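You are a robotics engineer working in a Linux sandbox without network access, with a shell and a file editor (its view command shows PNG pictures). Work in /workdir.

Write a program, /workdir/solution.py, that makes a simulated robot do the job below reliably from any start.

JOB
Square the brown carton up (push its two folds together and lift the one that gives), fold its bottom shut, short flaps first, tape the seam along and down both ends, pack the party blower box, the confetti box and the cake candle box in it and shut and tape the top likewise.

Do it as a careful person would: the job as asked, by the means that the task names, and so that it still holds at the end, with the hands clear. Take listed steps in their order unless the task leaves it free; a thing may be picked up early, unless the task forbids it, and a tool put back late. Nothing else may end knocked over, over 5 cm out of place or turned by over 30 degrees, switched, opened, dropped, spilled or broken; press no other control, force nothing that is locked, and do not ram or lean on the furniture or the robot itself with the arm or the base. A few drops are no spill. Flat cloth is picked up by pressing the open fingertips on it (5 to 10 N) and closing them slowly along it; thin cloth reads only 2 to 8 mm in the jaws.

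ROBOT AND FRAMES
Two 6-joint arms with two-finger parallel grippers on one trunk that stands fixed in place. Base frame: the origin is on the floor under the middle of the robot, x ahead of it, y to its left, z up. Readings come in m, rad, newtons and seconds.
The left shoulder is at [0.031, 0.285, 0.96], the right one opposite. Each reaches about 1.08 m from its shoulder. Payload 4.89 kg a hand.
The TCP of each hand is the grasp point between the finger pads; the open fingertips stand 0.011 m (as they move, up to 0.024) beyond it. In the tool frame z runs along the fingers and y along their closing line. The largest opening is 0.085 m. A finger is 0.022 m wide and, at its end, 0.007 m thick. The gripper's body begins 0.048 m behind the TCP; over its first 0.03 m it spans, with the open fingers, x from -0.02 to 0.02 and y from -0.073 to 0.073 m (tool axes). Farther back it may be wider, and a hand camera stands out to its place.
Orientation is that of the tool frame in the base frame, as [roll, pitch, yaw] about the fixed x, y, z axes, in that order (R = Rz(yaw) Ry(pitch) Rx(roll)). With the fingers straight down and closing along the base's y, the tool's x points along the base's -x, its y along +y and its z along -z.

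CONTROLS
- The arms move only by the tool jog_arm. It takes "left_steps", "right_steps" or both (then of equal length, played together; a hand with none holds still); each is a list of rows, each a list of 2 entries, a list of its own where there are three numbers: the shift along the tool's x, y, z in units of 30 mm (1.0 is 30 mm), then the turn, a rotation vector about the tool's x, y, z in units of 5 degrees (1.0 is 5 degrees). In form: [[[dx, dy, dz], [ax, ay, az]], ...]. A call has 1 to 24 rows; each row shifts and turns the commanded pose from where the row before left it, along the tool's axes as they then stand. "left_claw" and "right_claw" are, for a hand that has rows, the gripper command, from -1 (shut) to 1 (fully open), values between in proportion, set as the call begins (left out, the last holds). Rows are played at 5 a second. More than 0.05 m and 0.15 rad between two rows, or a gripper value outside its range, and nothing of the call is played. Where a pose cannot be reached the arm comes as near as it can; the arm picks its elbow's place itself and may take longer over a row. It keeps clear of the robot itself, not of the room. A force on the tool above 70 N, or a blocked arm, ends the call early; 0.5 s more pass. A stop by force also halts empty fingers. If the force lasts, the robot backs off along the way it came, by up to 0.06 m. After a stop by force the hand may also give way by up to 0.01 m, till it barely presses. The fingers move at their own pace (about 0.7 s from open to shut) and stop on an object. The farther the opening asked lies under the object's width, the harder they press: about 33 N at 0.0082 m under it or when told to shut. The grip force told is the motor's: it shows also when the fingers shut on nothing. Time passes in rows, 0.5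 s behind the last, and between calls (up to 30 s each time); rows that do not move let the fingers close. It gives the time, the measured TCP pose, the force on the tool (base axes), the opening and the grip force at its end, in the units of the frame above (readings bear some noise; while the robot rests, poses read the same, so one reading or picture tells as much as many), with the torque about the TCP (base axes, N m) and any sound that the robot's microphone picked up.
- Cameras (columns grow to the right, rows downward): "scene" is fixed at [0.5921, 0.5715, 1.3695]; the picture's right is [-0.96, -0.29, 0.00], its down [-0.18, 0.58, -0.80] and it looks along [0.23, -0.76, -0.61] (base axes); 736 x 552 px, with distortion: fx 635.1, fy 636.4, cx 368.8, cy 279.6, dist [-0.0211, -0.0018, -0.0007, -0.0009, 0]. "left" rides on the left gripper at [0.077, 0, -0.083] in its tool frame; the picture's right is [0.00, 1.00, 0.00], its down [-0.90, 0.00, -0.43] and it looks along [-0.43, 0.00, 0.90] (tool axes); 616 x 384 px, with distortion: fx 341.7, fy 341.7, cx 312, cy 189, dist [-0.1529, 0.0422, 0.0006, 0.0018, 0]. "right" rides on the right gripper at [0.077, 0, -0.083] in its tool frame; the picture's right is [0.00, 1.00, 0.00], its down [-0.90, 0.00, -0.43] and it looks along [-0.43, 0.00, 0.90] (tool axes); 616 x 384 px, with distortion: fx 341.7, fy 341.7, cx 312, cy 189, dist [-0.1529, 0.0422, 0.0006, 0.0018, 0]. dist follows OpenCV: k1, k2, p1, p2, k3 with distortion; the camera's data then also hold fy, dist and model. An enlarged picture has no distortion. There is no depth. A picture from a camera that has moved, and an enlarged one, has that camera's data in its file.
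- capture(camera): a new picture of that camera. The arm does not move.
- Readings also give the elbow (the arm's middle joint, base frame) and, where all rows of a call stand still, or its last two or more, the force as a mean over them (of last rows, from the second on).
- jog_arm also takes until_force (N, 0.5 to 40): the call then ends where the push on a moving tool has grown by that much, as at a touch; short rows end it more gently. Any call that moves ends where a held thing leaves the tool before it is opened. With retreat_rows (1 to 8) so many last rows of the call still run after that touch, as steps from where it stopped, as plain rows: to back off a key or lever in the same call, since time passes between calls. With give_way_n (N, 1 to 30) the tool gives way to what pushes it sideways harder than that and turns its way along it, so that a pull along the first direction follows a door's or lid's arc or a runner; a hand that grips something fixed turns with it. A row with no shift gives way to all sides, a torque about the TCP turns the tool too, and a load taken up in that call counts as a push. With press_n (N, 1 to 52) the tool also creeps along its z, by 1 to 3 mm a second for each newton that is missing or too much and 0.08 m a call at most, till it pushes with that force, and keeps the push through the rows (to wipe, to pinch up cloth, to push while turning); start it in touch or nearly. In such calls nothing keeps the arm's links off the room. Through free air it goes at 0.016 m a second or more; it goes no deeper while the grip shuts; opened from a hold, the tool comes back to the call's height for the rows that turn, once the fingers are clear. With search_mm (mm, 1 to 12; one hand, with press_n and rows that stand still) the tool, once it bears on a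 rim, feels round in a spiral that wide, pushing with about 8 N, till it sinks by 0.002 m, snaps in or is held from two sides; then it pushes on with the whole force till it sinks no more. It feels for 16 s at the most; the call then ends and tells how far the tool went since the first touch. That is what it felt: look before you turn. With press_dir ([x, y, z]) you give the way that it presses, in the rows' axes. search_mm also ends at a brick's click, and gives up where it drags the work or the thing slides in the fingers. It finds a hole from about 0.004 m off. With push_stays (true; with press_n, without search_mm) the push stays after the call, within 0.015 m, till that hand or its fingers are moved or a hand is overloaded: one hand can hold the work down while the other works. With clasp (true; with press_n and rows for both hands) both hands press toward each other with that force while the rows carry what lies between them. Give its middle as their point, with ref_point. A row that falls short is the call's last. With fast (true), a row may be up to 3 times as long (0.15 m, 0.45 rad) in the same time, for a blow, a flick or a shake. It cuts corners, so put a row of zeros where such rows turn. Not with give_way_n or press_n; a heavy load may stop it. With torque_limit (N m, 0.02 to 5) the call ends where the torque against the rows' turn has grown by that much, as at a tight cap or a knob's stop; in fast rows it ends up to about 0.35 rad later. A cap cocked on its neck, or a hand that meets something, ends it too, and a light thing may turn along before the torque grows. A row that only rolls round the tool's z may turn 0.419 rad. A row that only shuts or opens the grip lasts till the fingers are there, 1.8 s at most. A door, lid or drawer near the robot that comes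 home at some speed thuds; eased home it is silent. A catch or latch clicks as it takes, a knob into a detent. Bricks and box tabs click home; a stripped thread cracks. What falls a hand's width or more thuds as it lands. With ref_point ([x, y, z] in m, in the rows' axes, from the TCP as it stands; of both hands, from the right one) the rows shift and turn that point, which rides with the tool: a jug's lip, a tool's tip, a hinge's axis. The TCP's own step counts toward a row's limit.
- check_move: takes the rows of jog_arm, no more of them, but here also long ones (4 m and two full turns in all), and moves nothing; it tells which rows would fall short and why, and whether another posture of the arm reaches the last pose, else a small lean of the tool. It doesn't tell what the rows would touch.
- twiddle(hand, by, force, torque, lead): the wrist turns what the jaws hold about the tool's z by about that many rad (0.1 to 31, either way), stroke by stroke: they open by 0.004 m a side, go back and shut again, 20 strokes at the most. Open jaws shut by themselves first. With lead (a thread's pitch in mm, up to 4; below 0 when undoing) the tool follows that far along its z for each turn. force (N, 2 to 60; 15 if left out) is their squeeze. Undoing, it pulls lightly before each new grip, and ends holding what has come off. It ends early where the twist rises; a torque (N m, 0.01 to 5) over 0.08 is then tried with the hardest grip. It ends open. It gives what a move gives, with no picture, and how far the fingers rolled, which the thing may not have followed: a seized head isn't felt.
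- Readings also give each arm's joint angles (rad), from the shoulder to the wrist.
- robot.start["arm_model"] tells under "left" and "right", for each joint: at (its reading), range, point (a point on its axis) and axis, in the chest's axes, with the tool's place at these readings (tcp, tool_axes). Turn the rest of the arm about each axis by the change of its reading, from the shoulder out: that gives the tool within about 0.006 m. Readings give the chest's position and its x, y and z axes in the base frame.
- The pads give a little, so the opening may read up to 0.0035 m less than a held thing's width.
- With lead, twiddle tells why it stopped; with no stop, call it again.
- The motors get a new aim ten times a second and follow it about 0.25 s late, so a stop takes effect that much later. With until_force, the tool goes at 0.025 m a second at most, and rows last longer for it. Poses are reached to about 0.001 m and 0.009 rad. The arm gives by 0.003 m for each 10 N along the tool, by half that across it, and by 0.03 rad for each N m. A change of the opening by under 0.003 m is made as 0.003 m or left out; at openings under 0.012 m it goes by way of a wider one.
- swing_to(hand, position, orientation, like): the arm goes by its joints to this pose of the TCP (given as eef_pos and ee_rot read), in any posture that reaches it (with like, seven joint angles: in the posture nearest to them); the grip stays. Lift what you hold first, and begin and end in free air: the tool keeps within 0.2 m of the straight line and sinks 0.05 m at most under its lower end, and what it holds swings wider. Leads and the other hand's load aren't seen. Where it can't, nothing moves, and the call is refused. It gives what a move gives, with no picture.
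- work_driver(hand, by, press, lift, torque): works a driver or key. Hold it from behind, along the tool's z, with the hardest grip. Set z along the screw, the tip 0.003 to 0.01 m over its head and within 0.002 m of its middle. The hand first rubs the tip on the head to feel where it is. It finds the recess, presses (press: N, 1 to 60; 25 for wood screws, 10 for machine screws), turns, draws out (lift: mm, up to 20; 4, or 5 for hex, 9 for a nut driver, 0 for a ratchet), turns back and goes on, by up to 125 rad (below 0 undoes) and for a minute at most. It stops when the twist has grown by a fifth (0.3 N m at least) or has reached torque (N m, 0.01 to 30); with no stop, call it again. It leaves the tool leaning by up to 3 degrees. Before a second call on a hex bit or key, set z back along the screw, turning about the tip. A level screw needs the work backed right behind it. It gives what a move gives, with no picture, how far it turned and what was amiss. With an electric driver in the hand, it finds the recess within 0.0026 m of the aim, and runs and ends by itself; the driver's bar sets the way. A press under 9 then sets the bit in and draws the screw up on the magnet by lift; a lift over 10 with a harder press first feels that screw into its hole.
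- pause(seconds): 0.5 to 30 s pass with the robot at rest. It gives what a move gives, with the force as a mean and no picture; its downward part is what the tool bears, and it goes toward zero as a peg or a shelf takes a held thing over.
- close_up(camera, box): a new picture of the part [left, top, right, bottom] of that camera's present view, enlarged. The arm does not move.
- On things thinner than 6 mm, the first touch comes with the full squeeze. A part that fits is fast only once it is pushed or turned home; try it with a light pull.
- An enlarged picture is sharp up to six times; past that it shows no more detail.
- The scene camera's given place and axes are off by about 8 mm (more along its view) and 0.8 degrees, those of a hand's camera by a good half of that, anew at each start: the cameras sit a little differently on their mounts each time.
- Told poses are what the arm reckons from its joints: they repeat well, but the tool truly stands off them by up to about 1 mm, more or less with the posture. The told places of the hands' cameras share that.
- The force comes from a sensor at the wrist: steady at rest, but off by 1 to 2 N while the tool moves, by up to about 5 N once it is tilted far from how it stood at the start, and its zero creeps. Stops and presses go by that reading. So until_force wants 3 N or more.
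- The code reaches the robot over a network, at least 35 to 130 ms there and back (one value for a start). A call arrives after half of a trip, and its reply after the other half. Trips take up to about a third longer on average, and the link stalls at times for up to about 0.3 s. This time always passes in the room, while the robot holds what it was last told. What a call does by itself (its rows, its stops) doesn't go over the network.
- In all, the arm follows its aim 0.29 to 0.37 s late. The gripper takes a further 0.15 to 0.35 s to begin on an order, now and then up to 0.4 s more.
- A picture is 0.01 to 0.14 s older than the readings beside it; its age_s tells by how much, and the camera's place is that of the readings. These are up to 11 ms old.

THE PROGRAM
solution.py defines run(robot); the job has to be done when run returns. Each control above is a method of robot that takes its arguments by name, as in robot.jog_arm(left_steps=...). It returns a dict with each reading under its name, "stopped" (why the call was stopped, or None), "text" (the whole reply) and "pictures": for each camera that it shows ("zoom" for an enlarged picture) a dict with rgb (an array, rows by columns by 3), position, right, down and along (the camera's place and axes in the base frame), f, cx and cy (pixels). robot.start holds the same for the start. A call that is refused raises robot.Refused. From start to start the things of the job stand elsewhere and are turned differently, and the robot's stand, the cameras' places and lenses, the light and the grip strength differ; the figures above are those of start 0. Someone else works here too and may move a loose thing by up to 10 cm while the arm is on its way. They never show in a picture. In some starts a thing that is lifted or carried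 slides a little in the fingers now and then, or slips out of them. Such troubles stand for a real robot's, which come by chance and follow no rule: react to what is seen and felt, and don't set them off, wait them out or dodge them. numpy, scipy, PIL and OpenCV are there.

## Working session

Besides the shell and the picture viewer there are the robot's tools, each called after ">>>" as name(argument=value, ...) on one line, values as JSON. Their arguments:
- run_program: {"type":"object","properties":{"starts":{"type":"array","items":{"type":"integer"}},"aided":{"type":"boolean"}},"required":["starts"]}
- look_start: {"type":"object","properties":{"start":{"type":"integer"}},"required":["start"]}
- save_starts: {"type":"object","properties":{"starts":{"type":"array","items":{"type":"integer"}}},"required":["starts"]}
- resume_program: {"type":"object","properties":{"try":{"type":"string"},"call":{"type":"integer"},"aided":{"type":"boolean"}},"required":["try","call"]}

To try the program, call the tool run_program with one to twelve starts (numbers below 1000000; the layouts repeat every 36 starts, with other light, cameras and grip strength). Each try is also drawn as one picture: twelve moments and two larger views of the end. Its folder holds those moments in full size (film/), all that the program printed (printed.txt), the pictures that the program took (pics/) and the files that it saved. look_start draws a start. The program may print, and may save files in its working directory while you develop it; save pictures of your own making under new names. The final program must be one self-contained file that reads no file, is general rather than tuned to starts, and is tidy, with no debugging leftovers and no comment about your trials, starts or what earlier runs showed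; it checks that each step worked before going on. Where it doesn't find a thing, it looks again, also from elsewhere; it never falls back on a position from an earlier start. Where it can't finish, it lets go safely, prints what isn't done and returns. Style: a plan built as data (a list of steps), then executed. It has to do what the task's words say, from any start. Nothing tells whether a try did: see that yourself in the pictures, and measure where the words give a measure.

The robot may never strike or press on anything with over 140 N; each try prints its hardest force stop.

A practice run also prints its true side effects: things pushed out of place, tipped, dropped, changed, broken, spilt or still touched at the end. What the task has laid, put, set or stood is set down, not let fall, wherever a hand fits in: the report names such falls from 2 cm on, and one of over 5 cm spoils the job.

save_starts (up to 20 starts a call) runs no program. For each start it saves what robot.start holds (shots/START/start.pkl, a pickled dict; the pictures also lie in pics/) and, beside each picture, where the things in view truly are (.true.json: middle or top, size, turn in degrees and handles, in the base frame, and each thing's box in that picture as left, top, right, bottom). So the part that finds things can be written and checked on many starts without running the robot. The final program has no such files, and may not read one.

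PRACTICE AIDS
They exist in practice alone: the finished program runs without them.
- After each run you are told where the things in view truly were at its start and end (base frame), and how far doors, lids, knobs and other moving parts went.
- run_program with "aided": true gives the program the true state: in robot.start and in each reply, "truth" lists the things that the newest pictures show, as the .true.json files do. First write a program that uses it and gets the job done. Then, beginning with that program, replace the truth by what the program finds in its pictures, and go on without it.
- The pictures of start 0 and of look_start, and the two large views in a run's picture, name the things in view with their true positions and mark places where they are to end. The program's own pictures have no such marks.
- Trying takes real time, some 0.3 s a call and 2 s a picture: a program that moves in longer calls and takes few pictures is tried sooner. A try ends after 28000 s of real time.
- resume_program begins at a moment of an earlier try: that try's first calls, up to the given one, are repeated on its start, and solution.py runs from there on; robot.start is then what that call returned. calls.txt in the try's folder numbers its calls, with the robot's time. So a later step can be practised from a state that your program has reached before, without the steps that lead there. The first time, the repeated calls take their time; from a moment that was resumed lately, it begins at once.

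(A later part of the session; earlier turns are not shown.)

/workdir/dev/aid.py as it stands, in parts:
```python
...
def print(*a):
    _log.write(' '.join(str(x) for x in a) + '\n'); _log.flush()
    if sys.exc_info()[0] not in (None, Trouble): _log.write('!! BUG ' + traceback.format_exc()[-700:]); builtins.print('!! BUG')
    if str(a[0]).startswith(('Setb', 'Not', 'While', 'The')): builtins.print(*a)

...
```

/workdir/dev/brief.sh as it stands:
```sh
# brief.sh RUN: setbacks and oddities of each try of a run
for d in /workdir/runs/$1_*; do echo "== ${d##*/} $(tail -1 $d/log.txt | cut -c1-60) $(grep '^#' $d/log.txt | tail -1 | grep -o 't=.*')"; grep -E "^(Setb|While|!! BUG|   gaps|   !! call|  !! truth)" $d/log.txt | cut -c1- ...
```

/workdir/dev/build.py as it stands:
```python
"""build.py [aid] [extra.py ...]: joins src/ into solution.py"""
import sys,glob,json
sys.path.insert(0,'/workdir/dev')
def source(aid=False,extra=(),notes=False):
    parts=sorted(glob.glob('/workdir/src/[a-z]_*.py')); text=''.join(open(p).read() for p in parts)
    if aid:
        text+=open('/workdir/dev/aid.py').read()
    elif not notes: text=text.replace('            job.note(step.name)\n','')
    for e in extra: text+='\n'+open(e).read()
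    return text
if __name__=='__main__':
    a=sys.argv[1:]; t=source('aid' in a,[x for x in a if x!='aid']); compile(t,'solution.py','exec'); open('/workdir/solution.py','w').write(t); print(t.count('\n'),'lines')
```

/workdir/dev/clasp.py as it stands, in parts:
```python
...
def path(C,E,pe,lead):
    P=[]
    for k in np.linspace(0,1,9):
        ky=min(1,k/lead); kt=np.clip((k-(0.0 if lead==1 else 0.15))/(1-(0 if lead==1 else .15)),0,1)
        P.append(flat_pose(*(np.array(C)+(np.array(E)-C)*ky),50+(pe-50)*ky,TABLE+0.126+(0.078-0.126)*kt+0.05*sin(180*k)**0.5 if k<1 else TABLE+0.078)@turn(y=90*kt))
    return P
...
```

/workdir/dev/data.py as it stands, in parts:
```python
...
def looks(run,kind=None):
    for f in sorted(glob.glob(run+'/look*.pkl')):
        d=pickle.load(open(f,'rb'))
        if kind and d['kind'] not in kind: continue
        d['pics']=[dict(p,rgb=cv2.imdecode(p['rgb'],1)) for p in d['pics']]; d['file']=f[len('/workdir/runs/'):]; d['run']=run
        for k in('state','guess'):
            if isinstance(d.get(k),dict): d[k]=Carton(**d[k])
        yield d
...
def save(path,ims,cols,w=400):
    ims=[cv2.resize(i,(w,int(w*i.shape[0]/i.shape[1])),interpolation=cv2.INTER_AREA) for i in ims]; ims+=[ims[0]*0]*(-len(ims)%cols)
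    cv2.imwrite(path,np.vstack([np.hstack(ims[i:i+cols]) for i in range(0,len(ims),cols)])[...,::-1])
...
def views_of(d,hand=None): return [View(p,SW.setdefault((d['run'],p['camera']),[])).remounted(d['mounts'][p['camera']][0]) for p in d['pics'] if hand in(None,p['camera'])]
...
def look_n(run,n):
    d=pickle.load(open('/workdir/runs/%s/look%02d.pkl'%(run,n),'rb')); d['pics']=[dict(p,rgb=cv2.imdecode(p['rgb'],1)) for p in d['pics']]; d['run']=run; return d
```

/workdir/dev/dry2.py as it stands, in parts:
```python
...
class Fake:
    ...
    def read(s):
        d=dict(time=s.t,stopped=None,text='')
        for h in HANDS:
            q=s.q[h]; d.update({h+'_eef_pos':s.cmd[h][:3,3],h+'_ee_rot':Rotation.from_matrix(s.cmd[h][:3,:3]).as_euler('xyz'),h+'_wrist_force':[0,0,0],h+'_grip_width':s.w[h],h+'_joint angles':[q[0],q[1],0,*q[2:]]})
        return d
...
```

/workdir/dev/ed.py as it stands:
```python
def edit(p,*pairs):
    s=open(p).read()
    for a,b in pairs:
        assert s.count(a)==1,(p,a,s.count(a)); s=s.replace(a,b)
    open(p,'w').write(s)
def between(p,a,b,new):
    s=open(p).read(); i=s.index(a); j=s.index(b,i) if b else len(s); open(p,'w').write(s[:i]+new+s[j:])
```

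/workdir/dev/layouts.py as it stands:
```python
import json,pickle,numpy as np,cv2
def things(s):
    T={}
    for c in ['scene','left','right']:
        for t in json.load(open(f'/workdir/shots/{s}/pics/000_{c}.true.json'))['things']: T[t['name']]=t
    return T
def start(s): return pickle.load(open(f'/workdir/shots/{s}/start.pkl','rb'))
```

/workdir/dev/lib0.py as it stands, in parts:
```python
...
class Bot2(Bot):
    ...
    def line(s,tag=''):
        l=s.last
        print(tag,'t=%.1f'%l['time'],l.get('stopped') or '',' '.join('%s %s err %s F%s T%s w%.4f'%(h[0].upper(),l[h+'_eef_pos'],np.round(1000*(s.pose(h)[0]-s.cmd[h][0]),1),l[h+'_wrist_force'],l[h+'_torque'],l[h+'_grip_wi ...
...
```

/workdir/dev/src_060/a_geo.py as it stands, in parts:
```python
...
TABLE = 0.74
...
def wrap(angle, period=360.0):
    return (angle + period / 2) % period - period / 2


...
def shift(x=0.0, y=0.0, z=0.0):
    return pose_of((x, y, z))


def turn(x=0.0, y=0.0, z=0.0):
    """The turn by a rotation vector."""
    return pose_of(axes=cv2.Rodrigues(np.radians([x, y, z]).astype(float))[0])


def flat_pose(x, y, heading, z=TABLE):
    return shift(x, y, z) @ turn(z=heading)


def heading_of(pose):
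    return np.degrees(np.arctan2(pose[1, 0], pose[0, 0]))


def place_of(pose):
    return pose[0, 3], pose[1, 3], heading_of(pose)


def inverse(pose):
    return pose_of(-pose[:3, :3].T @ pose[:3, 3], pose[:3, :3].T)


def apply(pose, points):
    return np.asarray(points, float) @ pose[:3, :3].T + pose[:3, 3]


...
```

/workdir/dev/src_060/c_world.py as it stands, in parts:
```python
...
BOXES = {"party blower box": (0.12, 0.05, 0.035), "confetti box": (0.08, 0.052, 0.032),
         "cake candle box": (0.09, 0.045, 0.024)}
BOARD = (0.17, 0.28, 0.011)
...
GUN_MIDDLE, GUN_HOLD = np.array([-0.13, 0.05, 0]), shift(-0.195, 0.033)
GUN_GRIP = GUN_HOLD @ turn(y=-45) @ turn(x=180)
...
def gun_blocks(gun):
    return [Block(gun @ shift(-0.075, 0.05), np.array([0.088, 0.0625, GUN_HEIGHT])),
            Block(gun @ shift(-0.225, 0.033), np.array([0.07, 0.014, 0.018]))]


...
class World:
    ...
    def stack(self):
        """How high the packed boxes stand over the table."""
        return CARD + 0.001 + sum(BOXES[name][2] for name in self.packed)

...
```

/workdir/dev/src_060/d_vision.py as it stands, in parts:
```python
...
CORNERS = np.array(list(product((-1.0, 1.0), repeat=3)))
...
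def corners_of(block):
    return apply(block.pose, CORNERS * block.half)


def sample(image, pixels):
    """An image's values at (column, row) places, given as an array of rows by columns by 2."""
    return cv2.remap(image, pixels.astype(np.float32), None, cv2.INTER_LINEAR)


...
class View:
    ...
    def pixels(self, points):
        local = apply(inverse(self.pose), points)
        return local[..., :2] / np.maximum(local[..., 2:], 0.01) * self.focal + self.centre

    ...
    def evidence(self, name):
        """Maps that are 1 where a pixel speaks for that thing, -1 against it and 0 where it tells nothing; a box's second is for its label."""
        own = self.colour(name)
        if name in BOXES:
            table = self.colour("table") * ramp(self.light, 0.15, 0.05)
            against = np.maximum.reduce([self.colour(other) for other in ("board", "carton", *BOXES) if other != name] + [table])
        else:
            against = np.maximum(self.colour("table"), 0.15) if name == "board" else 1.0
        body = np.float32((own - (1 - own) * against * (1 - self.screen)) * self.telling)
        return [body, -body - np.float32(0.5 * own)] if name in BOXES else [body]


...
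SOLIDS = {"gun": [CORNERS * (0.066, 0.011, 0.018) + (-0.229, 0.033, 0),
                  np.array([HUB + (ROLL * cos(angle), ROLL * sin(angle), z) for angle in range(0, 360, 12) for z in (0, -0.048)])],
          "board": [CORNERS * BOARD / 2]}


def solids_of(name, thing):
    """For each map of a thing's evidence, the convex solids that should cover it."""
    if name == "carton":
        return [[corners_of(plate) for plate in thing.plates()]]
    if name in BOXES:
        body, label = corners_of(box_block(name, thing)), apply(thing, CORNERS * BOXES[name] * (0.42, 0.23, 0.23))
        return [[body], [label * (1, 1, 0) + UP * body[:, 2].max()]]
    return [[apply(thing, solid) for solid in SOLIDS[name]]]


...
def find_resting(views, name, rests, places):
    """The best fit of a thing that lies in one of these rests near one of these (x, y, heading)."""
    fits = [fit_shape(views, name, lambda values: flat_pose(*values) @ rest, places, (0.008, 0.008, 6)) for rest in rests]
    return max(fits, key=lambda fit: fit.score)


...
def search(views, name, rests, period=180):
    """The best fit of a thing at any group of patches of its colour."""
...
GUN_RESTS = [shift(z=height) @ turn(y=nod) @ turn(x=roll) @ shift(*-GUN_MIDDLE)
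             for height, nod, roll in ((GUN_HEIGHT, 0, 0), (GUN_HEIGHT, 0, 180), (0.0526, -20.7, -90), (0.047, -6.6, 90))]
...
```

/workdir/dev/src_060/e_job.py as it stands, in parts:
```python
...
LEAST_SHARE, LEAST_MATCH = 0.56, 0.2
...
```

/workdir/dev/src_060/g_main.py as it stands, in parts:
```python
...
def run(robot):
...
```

View /workdir/v/a.png

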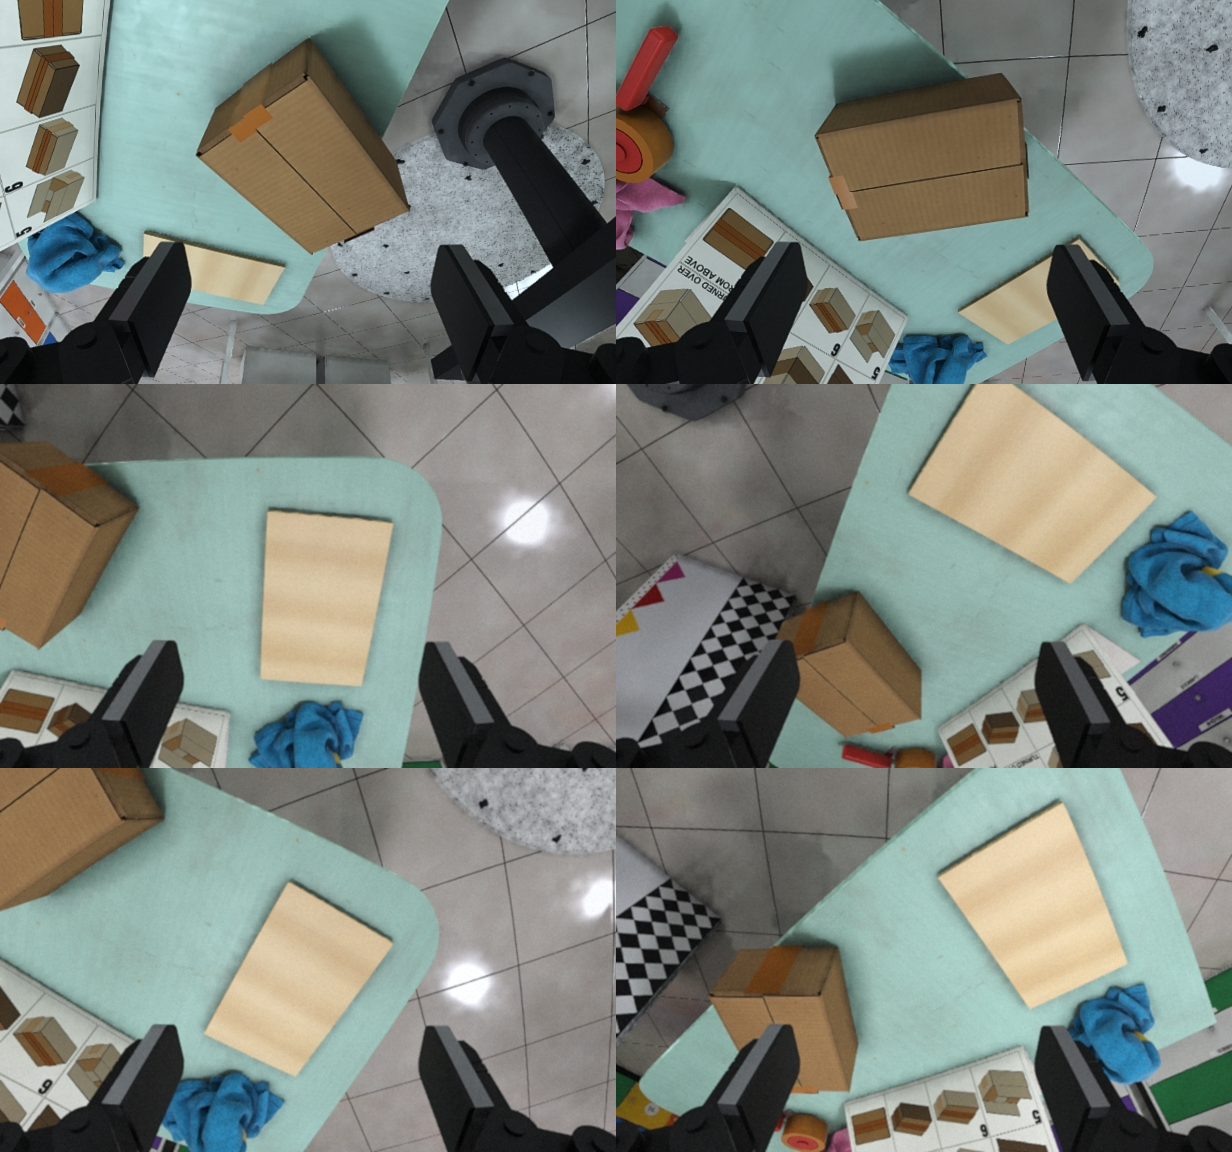

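```bash
cd /workdir; export OMP_NUM_THREADS=1 OPENBLAS_NUM_THREADS=1; python3 - <<'E'
import sys; sys.path.insert(0,'dev')
from data import *
d=look_n('064_start1059',51); ims=[p['rgb'] for p in d['pics']][:2]
d=look_n('064_start1056',40); print(d['kind'],len(d['pics'])); 
ims+= [p['rgb'] for p in d['pics'] if p['camera']=='right'][:4]
save('v/a.png',ims[:6],2,616)
E
```

```text
survey 12
```

View /workdir/v/a.png

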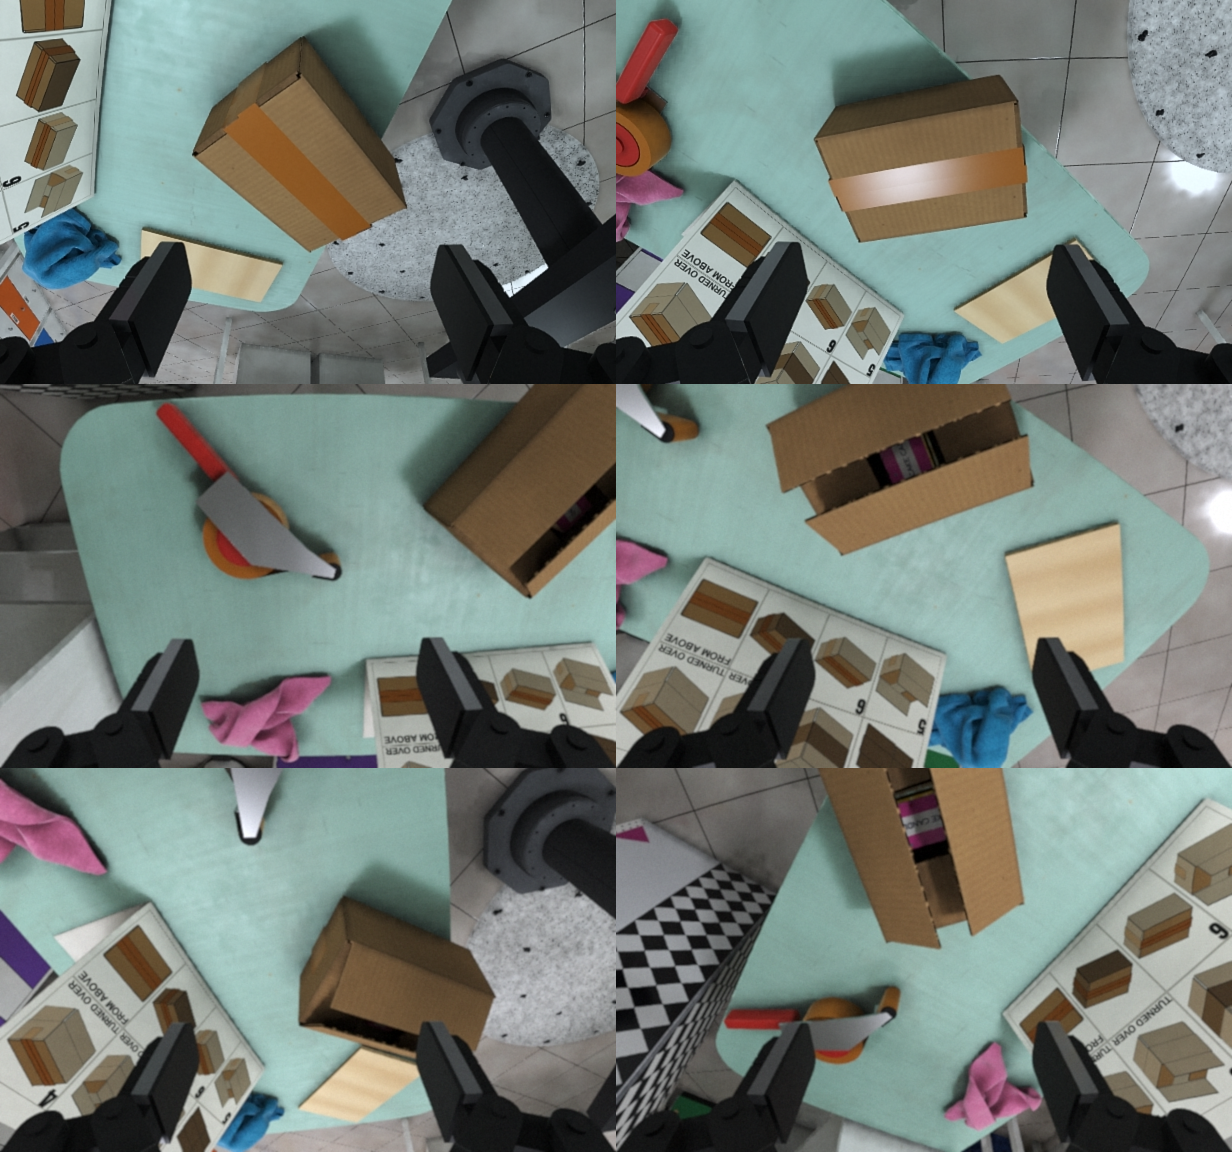

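```bash
cd /workdir; for d in runs/05[0-9]_* runs/06*; do grep -H -B4 'gun has slipped' $d/log.txt 2>/dev/null | grep -E '!! call|Setb|take the' | sed 's/runs\///; s/\/log.txt//' | cut -c1-150; done | head -70; cat dev/dry2.py | head -80
```

```text
059_start1012-   take the tape gun 0.022 41.7 [-2.8 -2.6  4.5]
059_start1012-   !! call 127 stopped in row 7 (right hand): the held thing left the tool; the commanded pose is now the measured one |
059_start1012:Setback while trying to tape the bottom: the tape gun has slipped out of the fingers.
059_start1015-   take the tape gun 0.022 31.2 [-2.4  3.1  0.7]
059_start1015-   !! call 148 stopped in row 7 (right hand): the held thing left the tool; the commanded pose is now the measured one |
059_start1015:Setback while trying to tape the bottom: the tape gun has slipped out of the fingers.
059_start1017-   take the tape gun 0.022 31.5 [ 2.9 -0.1  1. ]
059_start1017-   !! call 130 stopped in row 7 (right hand): the held thing left the tool; the commanded pose is now the measured one |
059_start1017:Setback while trying to tape the bottom: the tape gun has slipped out of the fingers.
060_start1049-   !! call 127 stopped in row 17 (right hand): the held thing left the tool; the commanded pose is now the measured one |
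060_start1049:Setback while trying to tape the bottom: the tape gun has slipped out of the fingers.
060_start1071-   take the tape gun 0.0221 21.0 [0.5 0.1 2.3]
060_start1071-   !! call 128 stopped in row 7 (right hand): the held thing left the tool; the commanded pose is now the measured one |
060_start1071:Setback while trying to tape the bottom: the tape gun has slipped out of the fingers.
064_start1054-   !! call 130 stopped in row 5 (right hand): the held thing left the tool; the commanded pose is now the measured one |
064_start1054:Setback while trying to tape the bottom: the tape gun has slipped out of the fingers.
064_start1056-   take the tape gun 0.0221 43.7 [0.5 1.1 1.9]
064_start1056-   !! call 126 stopped in row 7 (right hand): the held thing left the tool; the commanded pose is now the measured one |
064_start1056:Setback while trying to tape the bottom: the tape gun has slipped out of the fingers.
064_start1056-   !! call 406 stopped in row 5 (right hand): the held thing left the tool; the commanded pose is now the measured one |
064_start1056:Setback while trying to tape the top: the tape gun has slipped out of the fingers.
"""dry2.py [starts]: runs the plan on a kinematic stand-in and reports clearances per step"""
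import sys,json,pickle,os,time
sys.path.insert(0,'/workdir/dev')
from build import source
from layouts import things,start
exec(compile(source(notes=True),'solution','exec'))
A=open('/workdir/dev/aid.py').read(); exec(A[A.index('def show'):A.index('RESUME = None')])
EDGE=json.load(open('/workdir/dev/edges.json'))
MORE=json.load(open('/workdir/dev/more.json')) if os.path.exists('/workdir/dev/more.json') else {}
class Fake:
    class Refused(Exception): pass
    def __init__(s,S):
        st=start(S); s.cmd={h:pose_of(st[h+'_eef_pos'],Rotation.from_euler('xyz',st[h+'_ee_rot']).as_matrix()) for h in HANDS}
        s.q={h:joints_for(h,s.cmd[h]) for h in HANDS}; s.w=dict(left=.085,right=.085); s.t=0; s.calls=0; s.pics=0; s.worst={}; s.tag=''; s.start=s.read()
    def read(s):
        d=dict(time=s.t,stopped=None,text='')
        for h in HANDS:
            q=s.q[h]; d.update({h+'_eef_pos':s.cmd[h][:3,3],h+'_ee_rot':Rotation.from_matrix(s.cmd[h][:3,:3]).as_euler('xyz'),h+'_wrist_force':[0,0,0],h+'_grip_width':s.w[h],h+'_joint angles':[q[0],q[1],0,*q[2:]]})
        return d
    def note(s,k,v):
        w=s.worst.setdefault(s.tag,{}); w[k]=min(w.get(k,9),v)
    def check(s,moved):
        X={}; W=s.job.world
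        for h in HANDS:
            if h in moved:
                q=joints_for(h,s.cmd[h]); H=h[0]
                if q is None: s.note(H+'ik',-1); s.worst[s.tag][H+'ik@']=-s.calls; continue
                s.note(H+'jump',0.6-np.abs(q-s.q[h]).max()); s.q[h]=q; s.note(H+'elb',q[2])
        for h in HANDS:
            C=np.vstack([gripper_balls(s.w[h]),s.job.arms.load[h]]); X[h]=B=arm_balls(h,s.q[h],C); H=h[0]
            if h not in moved: continue
            n=len(B)-len(s.job.arms.load[h]); fingers=np.zeros(len(B),bool); fingers[n-9:n-6]=fingers[n-3:]=True
            O=W.obstacles(); D=lambda b,m=slice(None):(distance_to(b,B[m,:3])-B[m,3]).min()
            s.note(H+'tab',D(O[0],~fingers)); s.note(H+'far',D(O[1])); s.note(H+'stand',D(O[2],slice(7,None)))
            s.note(H+'own',gap_of_balls(B[:17],B[26:]))
            for b in W.left_things(): s.note(H+'things',D(b,~fingers if 'pack' in s.tag else slice(None)))
            for b in W.right_things(): s.note(H+'gun',D(b,~fingers if 'tape' in s.tag else slice(None)))
        s.note('arms',gap_of_balls(X['left'],X['right']))
    def jog_arm(s,**k):
        rows={h:k[h+'_steps'] for h in HANDS if k.get(h+'_steps')}; s.calls+=1
        for h in rows:
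            if k.get(h+'_claw') is not None: s.w[h]=0.0425*(k[h+'_claw']+1)
            if k.get(h+'_claw')==-1 and not np.abs(rows[h]).max()>1e-6: s.w[h]=0.023 if 'tape' in s.tag else 0.0035
            if 0.04<s.w[h]<0.049 and k.get(h+'_claw') is not None and 'pack' in s.tag: s.w[h]+=0.002
        N=len(next(iter(rows.values())))
        for i in range(N):
            for h in rows:
                d,r=rows[h][i]; assert np.linalg.norm(d)*.03<=.05 and np.radians(np.linalg.norm(r)*5)<=.15
                s.cmd[h]=s.cmd[h]@shift(*np.array(d)*.03)@turn(*np.array(r)*5)
            s.t+=.2
            if i%2==0 or i==N-1: s.check(rows)
        s.t+=.7
        return s.read()
    def check_move(s,**k): s.checks=getattr(s,'checks',0)+1; return dict(text='')
    def capture(s,camera): s.pics+=1; return dict(pictures={camera:{}})
    LIM=dict(ik=0,jump=-0.5,elb=0.35,tab=0.008,stand=0.03,own=0.01,arms=0.025)
    def report(s):
        return ['%s: %s'%(t,', '.join(b)) for t,w in s.worst.items() for _ in [w.pop('arms') if 'tape' in t and w['arms']>0 else 0] for b in [['%s %.3f'%(k,v) for k,v in w.items() if v<s.LIM.get(k if k=='arms' else k[1:],0.006)]] if b]
def dry_push(s,newtons,within,give=0.0004,zero=None,**ways):
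    s.follow(**{h:shift(*w*within*0.5)@s.aimed[h] for h,w in ways.items()})
Arms.push=dry_push
def layout(S):
    T=things(S); T.update(MORE.get(str(S),{})); return T
class V:
    def remounted(s,e): return s
def box_slide(*a): return 0
def tape_gaps(*a): return []
class Job(Job):
    def __init__(s,robot): super().__init__(robot); robot.job=s
    def note(s,text): s.robot.tag=text
    def view(s,hand): s.robot.pics+=1; return V()
    def find_things(s,left,right):
        w=s.world; T=layout(s.robot.S); b=T['party blower box']
        if w.carton: return
        c=T.get('brown carton',dict(centre=[.85,-.2],yaw=-90)); f=flat_pose(*c['centre'][:2],c['yaw']+90)@shift(y=-SHORT/2)
        w.carton=Carton(f[0,3],f[1,3],heading_of(f)); w.edge=EDGE[str(s.robot.S)]
        w.gun=true_gun(T.get('red tape gun',dict(centre=[w.edge+.21,f[1,3]-.33],yaw=0)))
        w.board=true_pose(T.get('order board',dict(centre=[*b['centre'][:2],.745],yaw=b['yaw']+2))); w.boxes={n:true_pose(T[n]) for n in BOXES}; w.left_end=corners_of(Block(w.board,np.array(BOARD)/2))[:,1].max()-0.005
    def note_carton(s,views,states,starts=()): s.world.other_states=[]; return True
    def see_gun(s): s.look("right", apply(s.world.gun, (-0.185, 0.04, 0)), 180, 76, 0.38)
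```

```bash
cd /workdir; sed -n 80,120p dev/dry2.py; cat dev/layouts.py | head -30; cat dev/edges.json | cut -c1-600
```

```text
    def see_gun(s): s.look("right", apply(s.world.gun, (-0.185, 0.04, 0)), 180, 76, 0.38)
    def see_box(s,hand,name): s.view(hand)
    def gauge_gun(s): s.view('right')
    def grip_on_gun(s,m): s.view('right'); return GUN_GRIP
_rake=rake
def rake(job,name):
    pull=rake_way(job.world,name)[2]; _rake(job,name); job.world.boxes[name]=shift(*pull)@job.world.boxes[name]
def one(S):
    r=Fake(S); r.S=S; t=time.time(); out=[]
    globals()['print']=lambda *a:'is packed' in a[0] or out.append(' '.join(map(str,a))[:110])
    run(r); c=r.job.world.carton
    return '%2d t=%.0f chk %d calls %d pics %d cpu %.0f C(%.2f %.2f) '%(S,r.t,getattr(r,'checks',0),r.calls,r.pics,time.time()-t,c.x,c.y)+' | '.join(r.report()+out)
if __name__=='__main__':
    from multiprocessing import Pool
    for a in sys.argv[1:]:
        if '=' in a: exec(a)
    import builtins
    with Pool(2) as P:
        for l in P.imap(one,[int(a) for a in sys.argv[1:] if '=' not in a] or range(36)): builtins.print(l,flush=True)
import json,pickle,numpy as np,cv2
def things(s):
    T={}
    for c in ['scene','left','right']:
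        for t in json.load(open(f'/workdir/shots/{s}/pics/000_{c}.true.json'))['things']: T[t['name']]=t
    return T
def start(s): return pickle.load(open(f'/workdir/shots/{s}/start.pkl','rb'))
{"0": 0.625, "1": 0.58, "2": 0.625, "3": 0.58, "4": 0.58, "5": 0.675, "6": 0.58, "7": 0.58, "8": 0.675, "9": 0.58, "10": 0.58, "11": 0.58, "12": 0.58, "13": 0.58, "14": 0.58, "15": 0.675, "16": 0.58, "17": 0.58, "18": 0.625, "19": 0.58, "20": 0.58, "21": 0.58, "22": 0.625, "23": 0.625, "24": 0.58, "25": 0.58, "26": 0.58, "27": 0.58, "28": 0.58, "29": 0.675, "30": 0.625, "31": 0.58, "32": 0.58, "33": 0.625, "34": 0.625, "35": 0.58}
```

```bash
cd /workdir; export OMP_NUM_THREADS=1 OPENBLAS_NUM_THREADS=1; cat > dev/gunpath.py <<'E'
"""gunpath.py starts: top view of the carried gun's middle in the dry run"""
import sys; sys.argv,args=sys.argv[:1],sys.argv[1:]
src=open('/workdir/dev/dry2.py').read(); exec(src[:src.index("if __name__")])
import builtins
_check=Fake.check
def chk(s,moved):
    _check(s,moved)
    if 'gun' in s.job.world.held and 'right' in moved and 'top' in s.tag: s.path.append((s.tag,apply(s.cmd['right']@inverse(GUN_GRIP),(-0.12,0.05,0)),s.job.world.carton))
Fake.check=chk
ims=[]
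for S in map(int,args):
    Fake.path=[]; r=Fake(S); r.S=S; globals()['print']=lambda *a:0; run(r); w=r.job.world
    im=np.full((500,500,3),255,np.uint8); P=lambda p:(int(500-(p[1]+0.8)*450),int(500-(p[0]-0.3)*450))
    cv2.line(im,P((w.edge,-.8)),P((w.edge,.3)),(0,0,0))
    for b in [w.carton.block]+gun_blocks(w.gun): cv2.polylines(im,[cv2.convexHull(np.int32([P(p) for p in corners_of(b)]))],True,(120,80,0))
    for k,(t,p,c) in enumerate(r.path):
        cv2.circle(im,P(p),2,(255,0,0) if t.startswith('tape') else (0,0,255),-1)
        if k%5==0: cv2.putText(im,'%d'%(100*(p[2]-TABLE)),P(p),0,0.35,(0,0,0))
    cv2.putText(im,str(S),(5,15),0,0.5,(0,0,0)); ims.append(im)
    builtins.print(S,'least over edge',[round(min(p[0] for t,p,c in r.path if t.startswith(k))-w.edge,3) for k in('tape','put')])
cv2.imwrite('/workdir/v/a.png',np.vstack([np.hstack(ims[i:i+3]) for i in range(0,len(ims),3)])[...,::-1])
E
python3 dev/gunpath.py 0 1 5 19 12 29
```

```text
0 least over edge [np.float64(-0.071), np.float64(-0.065)]
1 least over edge [np.float64(-0.051), np.float64(-0.044)]
5 least over edge [np.float64(-0.071), np.float64(-0.067)]
19 least over edge [np.float64(-0.051), np.float64(-0.044)]
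12 least over edge [np.float64(-0.051), np.float64(-0.05)]
29 least over edge [np.float64(-0.071), np.float64(-0.067)]
```

View /workdir/v/a.png

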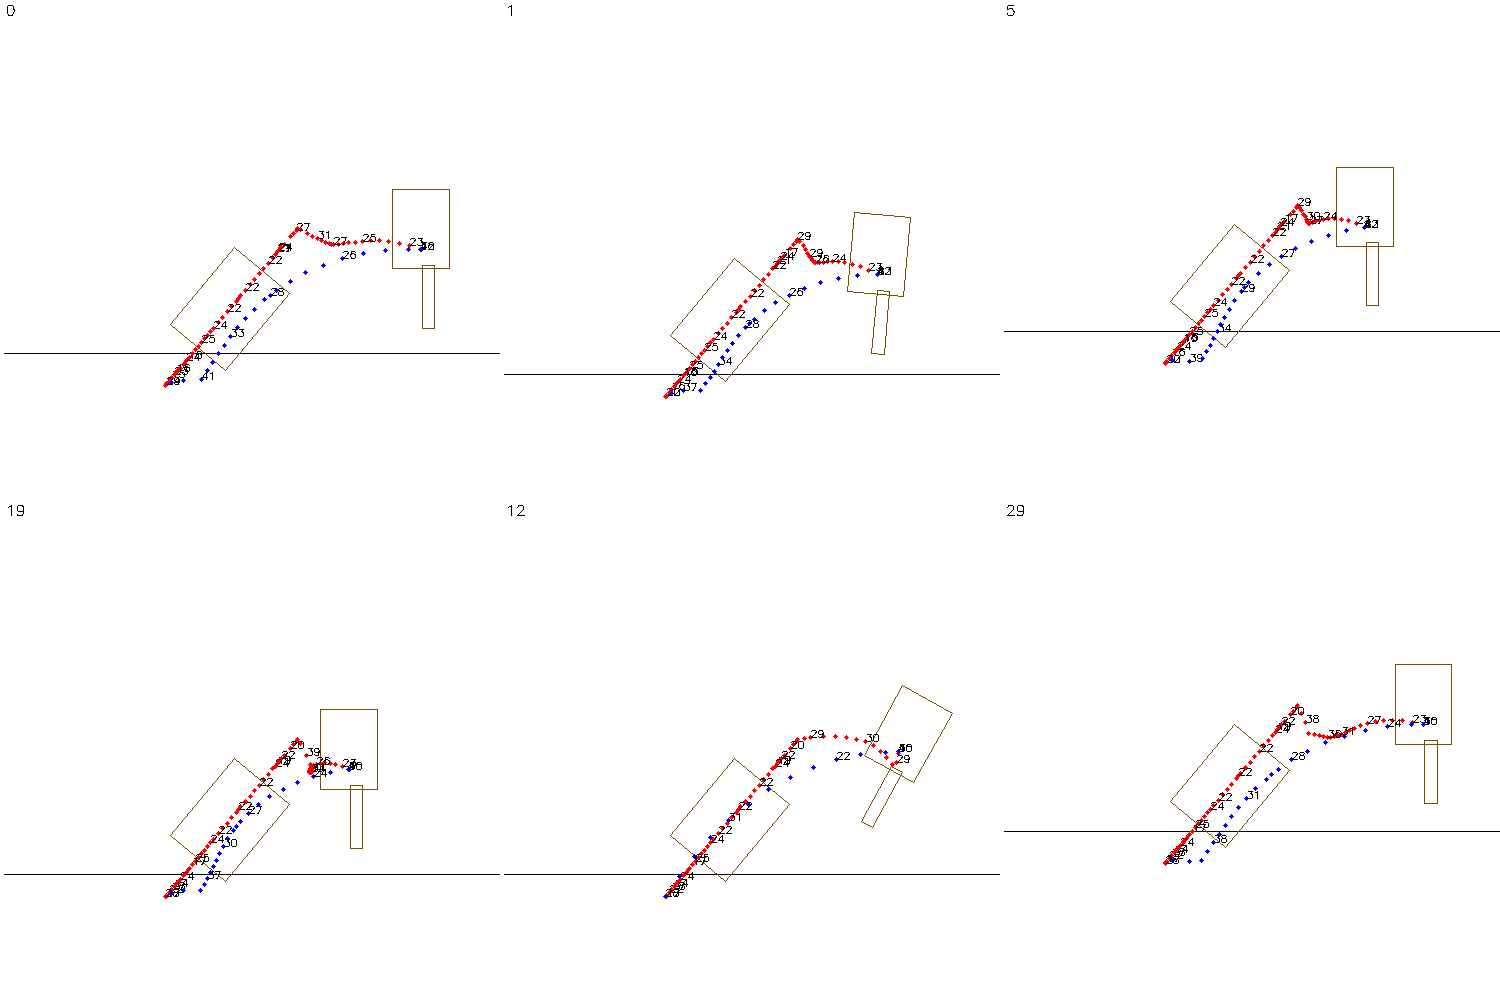

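```bash
cd /workdir; export OMP_NUM_THREADS=1 OPENBLAS_NUM_THREADS=1; cat dev/revis.py | cut -c1-220; python3 - <<'E'
import sys; sys.path.insert(0,'dev')
from data import *
for run,n in (('064_start1056',40),('060_start1043',35),('064_start1054',12),('064_start1059',42)):
    d=look_n(run,n); t=d['truth']['red tape gun']; print(run,d['kind'],{k:t[k] for k in t if k in('centre','yaw','tilt','size')})
    for v in views_of(d,'right'):
        p=v.pixels(np.array(t['centre'])); print('  ',p.round(), end='')
    print()
d=look_n('064_start1056',40); v=views_of(d,'right')[0]
for name,(x,y) in dict(plate=(250,150),plate2=(300,175),table=(350,100)).items():
    print(name,v.hue[y,x].round(),v.strength[y,x].round(2),v.light[y,x].round(2))
E
```

```text
"""revis.py RUNGLOB [kinds]: replays the saved looks through the present vision code"""
exec(open('/workdir/dev/data.py').read())
from types import SimpleNamespace
def world_at(s):
    w=World(); vars(w).update({k:copy(v) for k,v in s.items()}); w.carton=w.carton and Carton(**w.carton); w.other_states=[Carton(**c) for c in w.other_states]; return w
def cerr(c,T):
    t=true_carton(T,c)
    return None if t is None else np.r_[1000*np.linalg.norm(c.frame[:2,3]-t.frame[:2,3]),abs(c.heading-t.heading),abs(c.corner-t.corner),np.abs(np.subtract(c.flaps,t.flaps))]
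def one(run):
    out=[]; shares=[]; wrong=[]; errs=[]; matches=[]
    import builtins; globals()['print']=lambda *a:None
    for d in looks(run):
        V=views_of(d); tag=d['file'][-10:-4]+' '+d['step'][:22]
        if d['kind'] not in KINDS: continue
        j=Job.__new__(Job); j.world=world_at(d['before']); j.mounts={h:Mount(*m) for h,m in d['mounts'].items()}
        if d['kind']=='carton':
            R=[v for v,p in zip(V,d['pics'])][:2]; F=[find_carton(R,Carton(**a),j.mounts['right'],()) for a in d['args']]; c,_,s=max(F,key=lambda f:f[2]); shares.append(s); e=cerr(c,d['truth'])
            wrong+=sorted(f[2] for f in F)[:-1] if len(F)>1 and F[0][0].flaps!=F[1][0].flaps and 'stand' not in tag else []
            if e is not None: errs.append(e)
            if s<0.65 or e is not None and (e>[5,2,3,8,15,8,15]).any(): out.append('   %s share %.2f err %s'%(tag,s,e if e is None else e.round()))
        if d['kind']=='survey' and len(V)>=7:
            fits=[]; old=globals()['find_resting']; globals()['find_resting']=lambda v,n,*a:(fits.append((n,old(v,n,*a))),fits[-1][1])[1]
            miss=j.find_things([v for v,p in zip(V,d['pics'][:7]) if p['camera']=='left'],[v for v,p in zip(V,d['pics'][:7]) if p['camera']=='right']); globals()['find_resting']=old
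            matches+=[f.match for n,f in fits]; w=j.world; T=d['truth']; bad=[]
            if not miss:
                e=cerr(w.carton,T)
                if e is not None and (e>[5,2,3,8,15,8,15]).any(): bad.append(('carton',e.round()))
                for n,b in [*w.boxes.items(),('red tape gun',w.gun@shift(-0.1415,0.05))]:
                    if n in T and np.linalg.norm(b[:2,3]-T[n]['centre'][:2])>0.012: bad.append((n[:8],np.round(1000*(b[:3,3]-T[n]['centre'])),T[n]['tilt']))
            mid=[(n[:4],round(f.match,2)) for n,f in fits if 0.1<f.match<0.33 and n!='gun']
            if miss or bad or mid: out.append('   %s miss %s %s matches %s'%(tag,miss,bad,mid))
    return '\n'.join(['%s share min %.2f med %.2f wrong max %.2f maxerr %s match min %.2f'%(run[-13:],min(shares or [0]),np.median(shares or [0]),max(wrong or [0]),np.max(errs or [[0]],0).round(),min(matches or [0]))]+ou
if __name__=='__main__':
    KINDS=sys.argv[2:] or ('carton','survey')
    from multiprocessing import Pool
    import builtins
    with Pool(2) as P:
        for l in P.imap(one,sorted(glob.glob('/workdir/runs/'+sys.argv[1]))): ('\n' in l or 'carton' in KINDS) and builtins.print(l,flush=True)
064_start1056 survey {'centre': [0.721, -0.578, 0.767], 'size': [0.307, 0.125, 0.058], 'yaw': 39.0, 'tilt': 176}
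   [238. 129.]   [ -71. -105.]   [ 286. -105.]   [201. 256.]   [130. -43.]   [309. 171.]   [217. 114.]
060_start1043 survey {'centre': [0.763, -0.592, 0.767], 'size': [0.307, 0.125, 0.058], 'yaw': 37.0, 'tilt': 176}
   [231. 152.]   [-100.  -90.]   [ 232. -134.]   [218. 266.]   [ 95. -43.]   [284. 182.]   [229. 136.]
064_start1054 survey {'centre': [0.963, -0.458, 0.793], 'size': [0.307, 0.125, 0.058], 'yaw': 129.0, 'tilt': 90}
   [326. 277.]   [ 21. 152.]   [121.  96.]   [357. 278.]
064_start1059 survey {'centre': [1.012, -0.55, 0.769], 'size': [0.307, 0.125, 0.058], 'yaw': -8.0, 'tilt': 0}
   [268. 293.]   [-52. 136.]   [30.  9.]   [343. 306.]   [ -5. 111.]   [217. 294.]   [341. 242.]
plate -157.0 0.03 -0.61
plate2 147.0 0.03 -0.37
table -165.0 0.21 -0.13
```

```bash
cd /workdir; export OMP_NUM_THREADS=1 OPENBLAS_NUM_THREADS=1; python3 - <<'E'
import sys; sys.path.insert(0,'dev')
from data import *
ims=[]
for run,n in (('064_start1056',40),('060_start1043',35)):
    d=look_n(run,n); t=d['truth']['red tape gun']; V=views_of(d,'right')
    g=flat_pose(*t['centre'][:2],t['yaw'],t['centre'][2])@turn(x=176)@shift(0.1415,-0.05)
    for v in (V[0],V[5]):
        xs,ys=np.arange(-0.32,0.04,0.0005),np.arange(-0.04,0.14,0.0005)
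        G=np.stack([*np.meshgrid(xs,ys),np.full((len(ys),len(xs)),-0.028)],-1)
        im=np.uint8(np.clip(sample(v.rgb,v.pixels(apply(g,G))),0,255)).copy()
        for x in np.arange(-0.3,0.04,0.05): c=int((x+0.32)/0.0005); im[::4,c]=255; cv2.putText(im,'%.2f'%x,(c,12),0,0.4,(255,255,0))
        for y in np.arange(0,0.14,0.025): r=int((y+0.04)/0.0005); im[r,::4]=255; cv2.putText(im,'%.3f'%y,(0,r),0,0.4,(255,255,0))
        ims.append(im)
save('v/a.png',ims,2,720)
E
```

```text
(no output)
```

View /workdir/v/a.png

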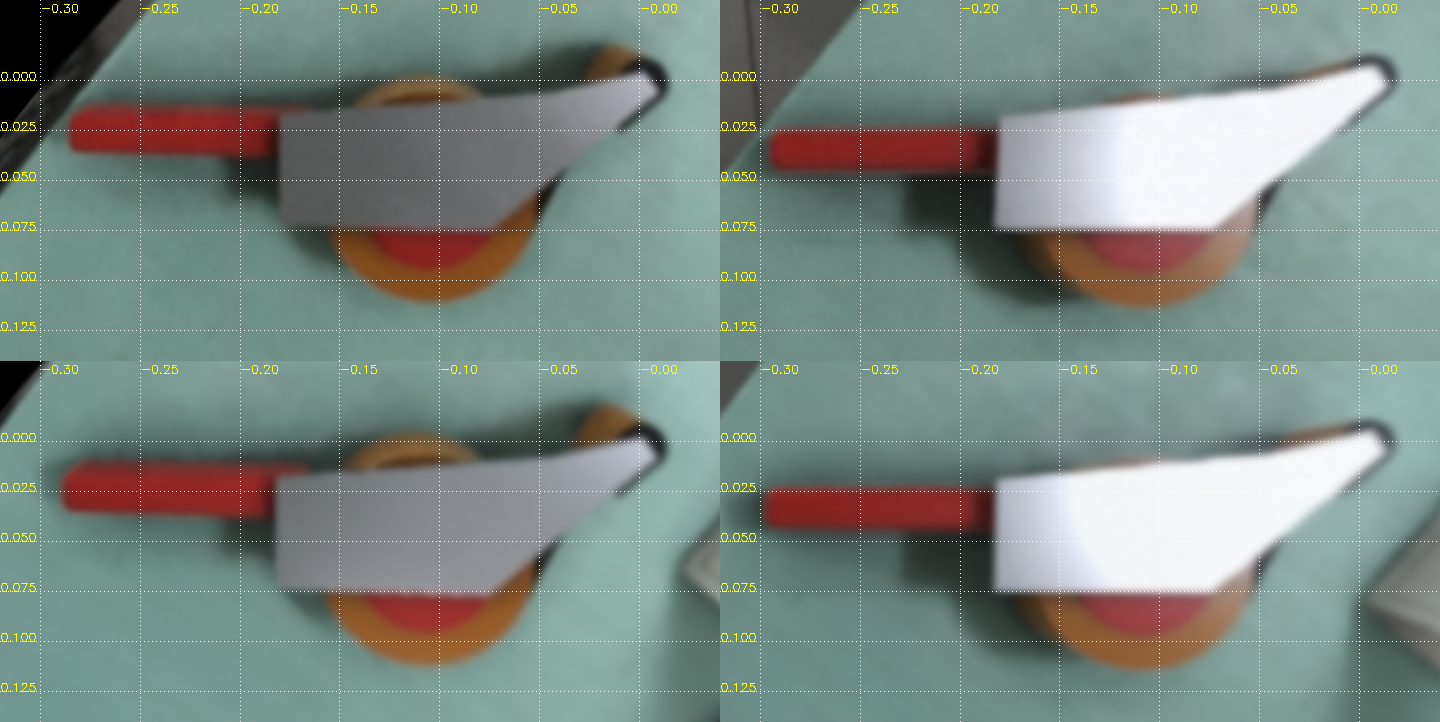

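```bash
cd /workdir; export OMP_NUM_THREADS=1 OPENBLAS_NUM_THREADS=1; rm -rf dev/src_064; cp -r src dev/src_064; python3 - <<'E'
import sys; sys.path.insert(0,'dev')
from ed import *
edit('src/d_vision.py',
('''that thing, -1 against it and 0 where it tells nothing; a box's second is for its label."""''',
 '''that thing, -1 against it and 0 where it tells nothing.

        The second map is for a part that hides the thing's colour: a box's label or the gun's side plate.
        """'''),
('''        return [body, -body - np.float32(0.5 * own)] if name in BOXES else [body]''','''        return [body, -body - np.float32(0.5 * own)]'''),
('''          "board": [CORNERS * BOARD / 2]}
''','''          "board": [CORNERS * BOARD / 2]}
SIDE_PLATE = np.array([(x, y, -0.028) for x, y in ((-0.182, 0.017), (-0.182, 0.075), (-0.074, 0.076), (0.013, 0.005), (0.004, -0.008))])
'''),
('''    return [[apply(thing, solid) for solid in SOLIDS[name]]]
''','''    solids, plate = [apply(thing, solid) for solid in SOLIDS[name]], [apply(thing, SIDE_PLATE)]
    return [solids + plate, plate] if thing[2, 2] < -0.7 else [solids]
'''))
E
cat > dev/regun.py <<'E'
"""regun.py RUNGLOB..: replays the saved surveys and gun looks through the gun's vision"""
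exec(open('/workdir/dev/data.py').read())
def one(run):
    out=[]; M=[]
    for d in looks(run):
        V=views_of(d,'right') if d['pics'] else []
        t=d['truth'].get('red tape gun')
        if d['kind'] not in('survey','gun') or not t or not V or t['centre'][2]<0.7: continue
        odd=t['tilt']>10 or t['centre'][0]>0.95
        if not odd and len(M)>3: continue
        if d['kind']=='survey': f=search(V[:4],'gun',GUN_RESTS,360); f=f if f.match>LEAST_MATCH or len(V)<5 else search(V,'gun',GUN_RESTS,360)
        else: f=find_resting(V,'gun',GUN_RESTS,[place_of(d['before']['gun']@shift(*GUN_MIDDLE))])
        if f.thing is None: out.append('  %s none'%d['file']); continue
        e=1000*((f.thing@shift(-0.1415,0.05))[:3,3]-t['centre']); tilt=np.degrees(np.arccos(f.thing[2,2])); M.append(f.match)
        if odd or np.abs(e).max()>10 or f.match<0.4: out.append('  %s %s n%d true (%.2f %.2f) tilt %d: err %s yaw %.0f tilt %.0f match %.2f'%(d['file'],d['kind'],len(V),*t['centre'][:2],t['tilt'],e.round(),wrap(heading_of(f.thing)-t['yaw']),tilt,f.match))
    return '\n'.join(out[:4])
if __name__=='__main__':
    from multiprocessing import Pool
    with Pool(2) as P:
        for l in P.imap(one,sorted(sum((glob.glob('/workdir/runs/'+a) for a in sys.argv[1:]),[]))): l and print(l,flush=True)
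E
time python3 dev/regun.py '060_*' '064_*'
```

```text
  060_start1043/look35.pkl survey n7 true (0.76 -0.59) tilt 176: err [1. 2. 2.] yaw -0 tilt 180 match 0.25
  060_start1043/look36.pkl survey n7 true (0.76 -0.59) tilt 176: err [1. 5. 2.] yaw -1 tilt 180 match 0.28
  060_start1043/look37.pkl none
  060_start1043/look38.pkl survey n7 true (0.76 -0.59) tilt 176: err [-1.  1.  2.] yaw -1 tilt 180 match 0.29
  060_start1049/look11.pkl survey n4 true (0.94 -0.56) tilt 90: err [-1.  4. -0.] yaw -3 tilt 90 match 0.87
  060_start1049/look12.pkl gun n1 true (0.94 -0.56) tilt 90: err [ 3.  3. -0.] yaw -3 tilt 90 match 0.87
  060_start1063/look42.pkl none
  064_start1054/look12.pkl survey n4 true (0.96 -0.46) tilt 90: err [ 4.  1. -4.] yaw 3 tilt 90 match 0.81
  064_start1054/look13.pkl gun n1 true (0.96 -0.46) tilt 90: err [ 2.  4. -4.] yaw 0 tilt 90 match 0.79
  064_start1054/look14.pkl survey n4 true (0.96 -0.46) tilt 90: err [ 5.  1. -4.] yaw 3 tilt 90 match 0.81
  064_start1054/look15.pkl gun n1 true (0.96 -0.46) tilt 90: err [ 2.  4. -4.] yaw 0 tilt 90 match 0.79
  064_start1056/look40.pkl survey n7 true (0.72 -0.58) tilt 176: err [-1.  4.  2.] yaw -1 tilt 180 match 0.30
  064_start1056/look41.pkl survey n7 true (0.72 -0.58) tilt 176: err [-2.  3.  2.] yaw -1 tilt 180 match 0.27
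  064_start1056/look42.pkl survey n7 true (0.72 -0.58) tilt 176: err [-1.  3.  2.] yaw -2 tilt 180 match 0.30
  064_start1056/look43.pkl survey n7 true (0.72 -0.58) tilt 176: err [-1.  2.  2.] yaw -1 tilt 180 match 0.23
  064_start1059/look01.pkl survey n4 true (1.01 -0.55) tilt 0: err [ 3. -5.  0.] yaw -0 tilt 0 match 0.88
  064_start1059/look14.pkl gun n1 true (1.01 -0.55) tilt 0: err [ 4. -2.  0.] yaw 1 tilt 0 match 0.89
  064_start1059/look23.pkl survey n4 true (1.01 -0.55) tilt 0: err [ 5. -2.  0.] yaw 0 tilt 0 match 0.90
  064_start1059/look40.pkl gun n1 true (1.01 -0.55) tilt 0: err [5. 0. 0.] yaw 1 tilt 0 match 0.90
real	2m48.152s
user	5m27.328s
sys	0m1.080s
```

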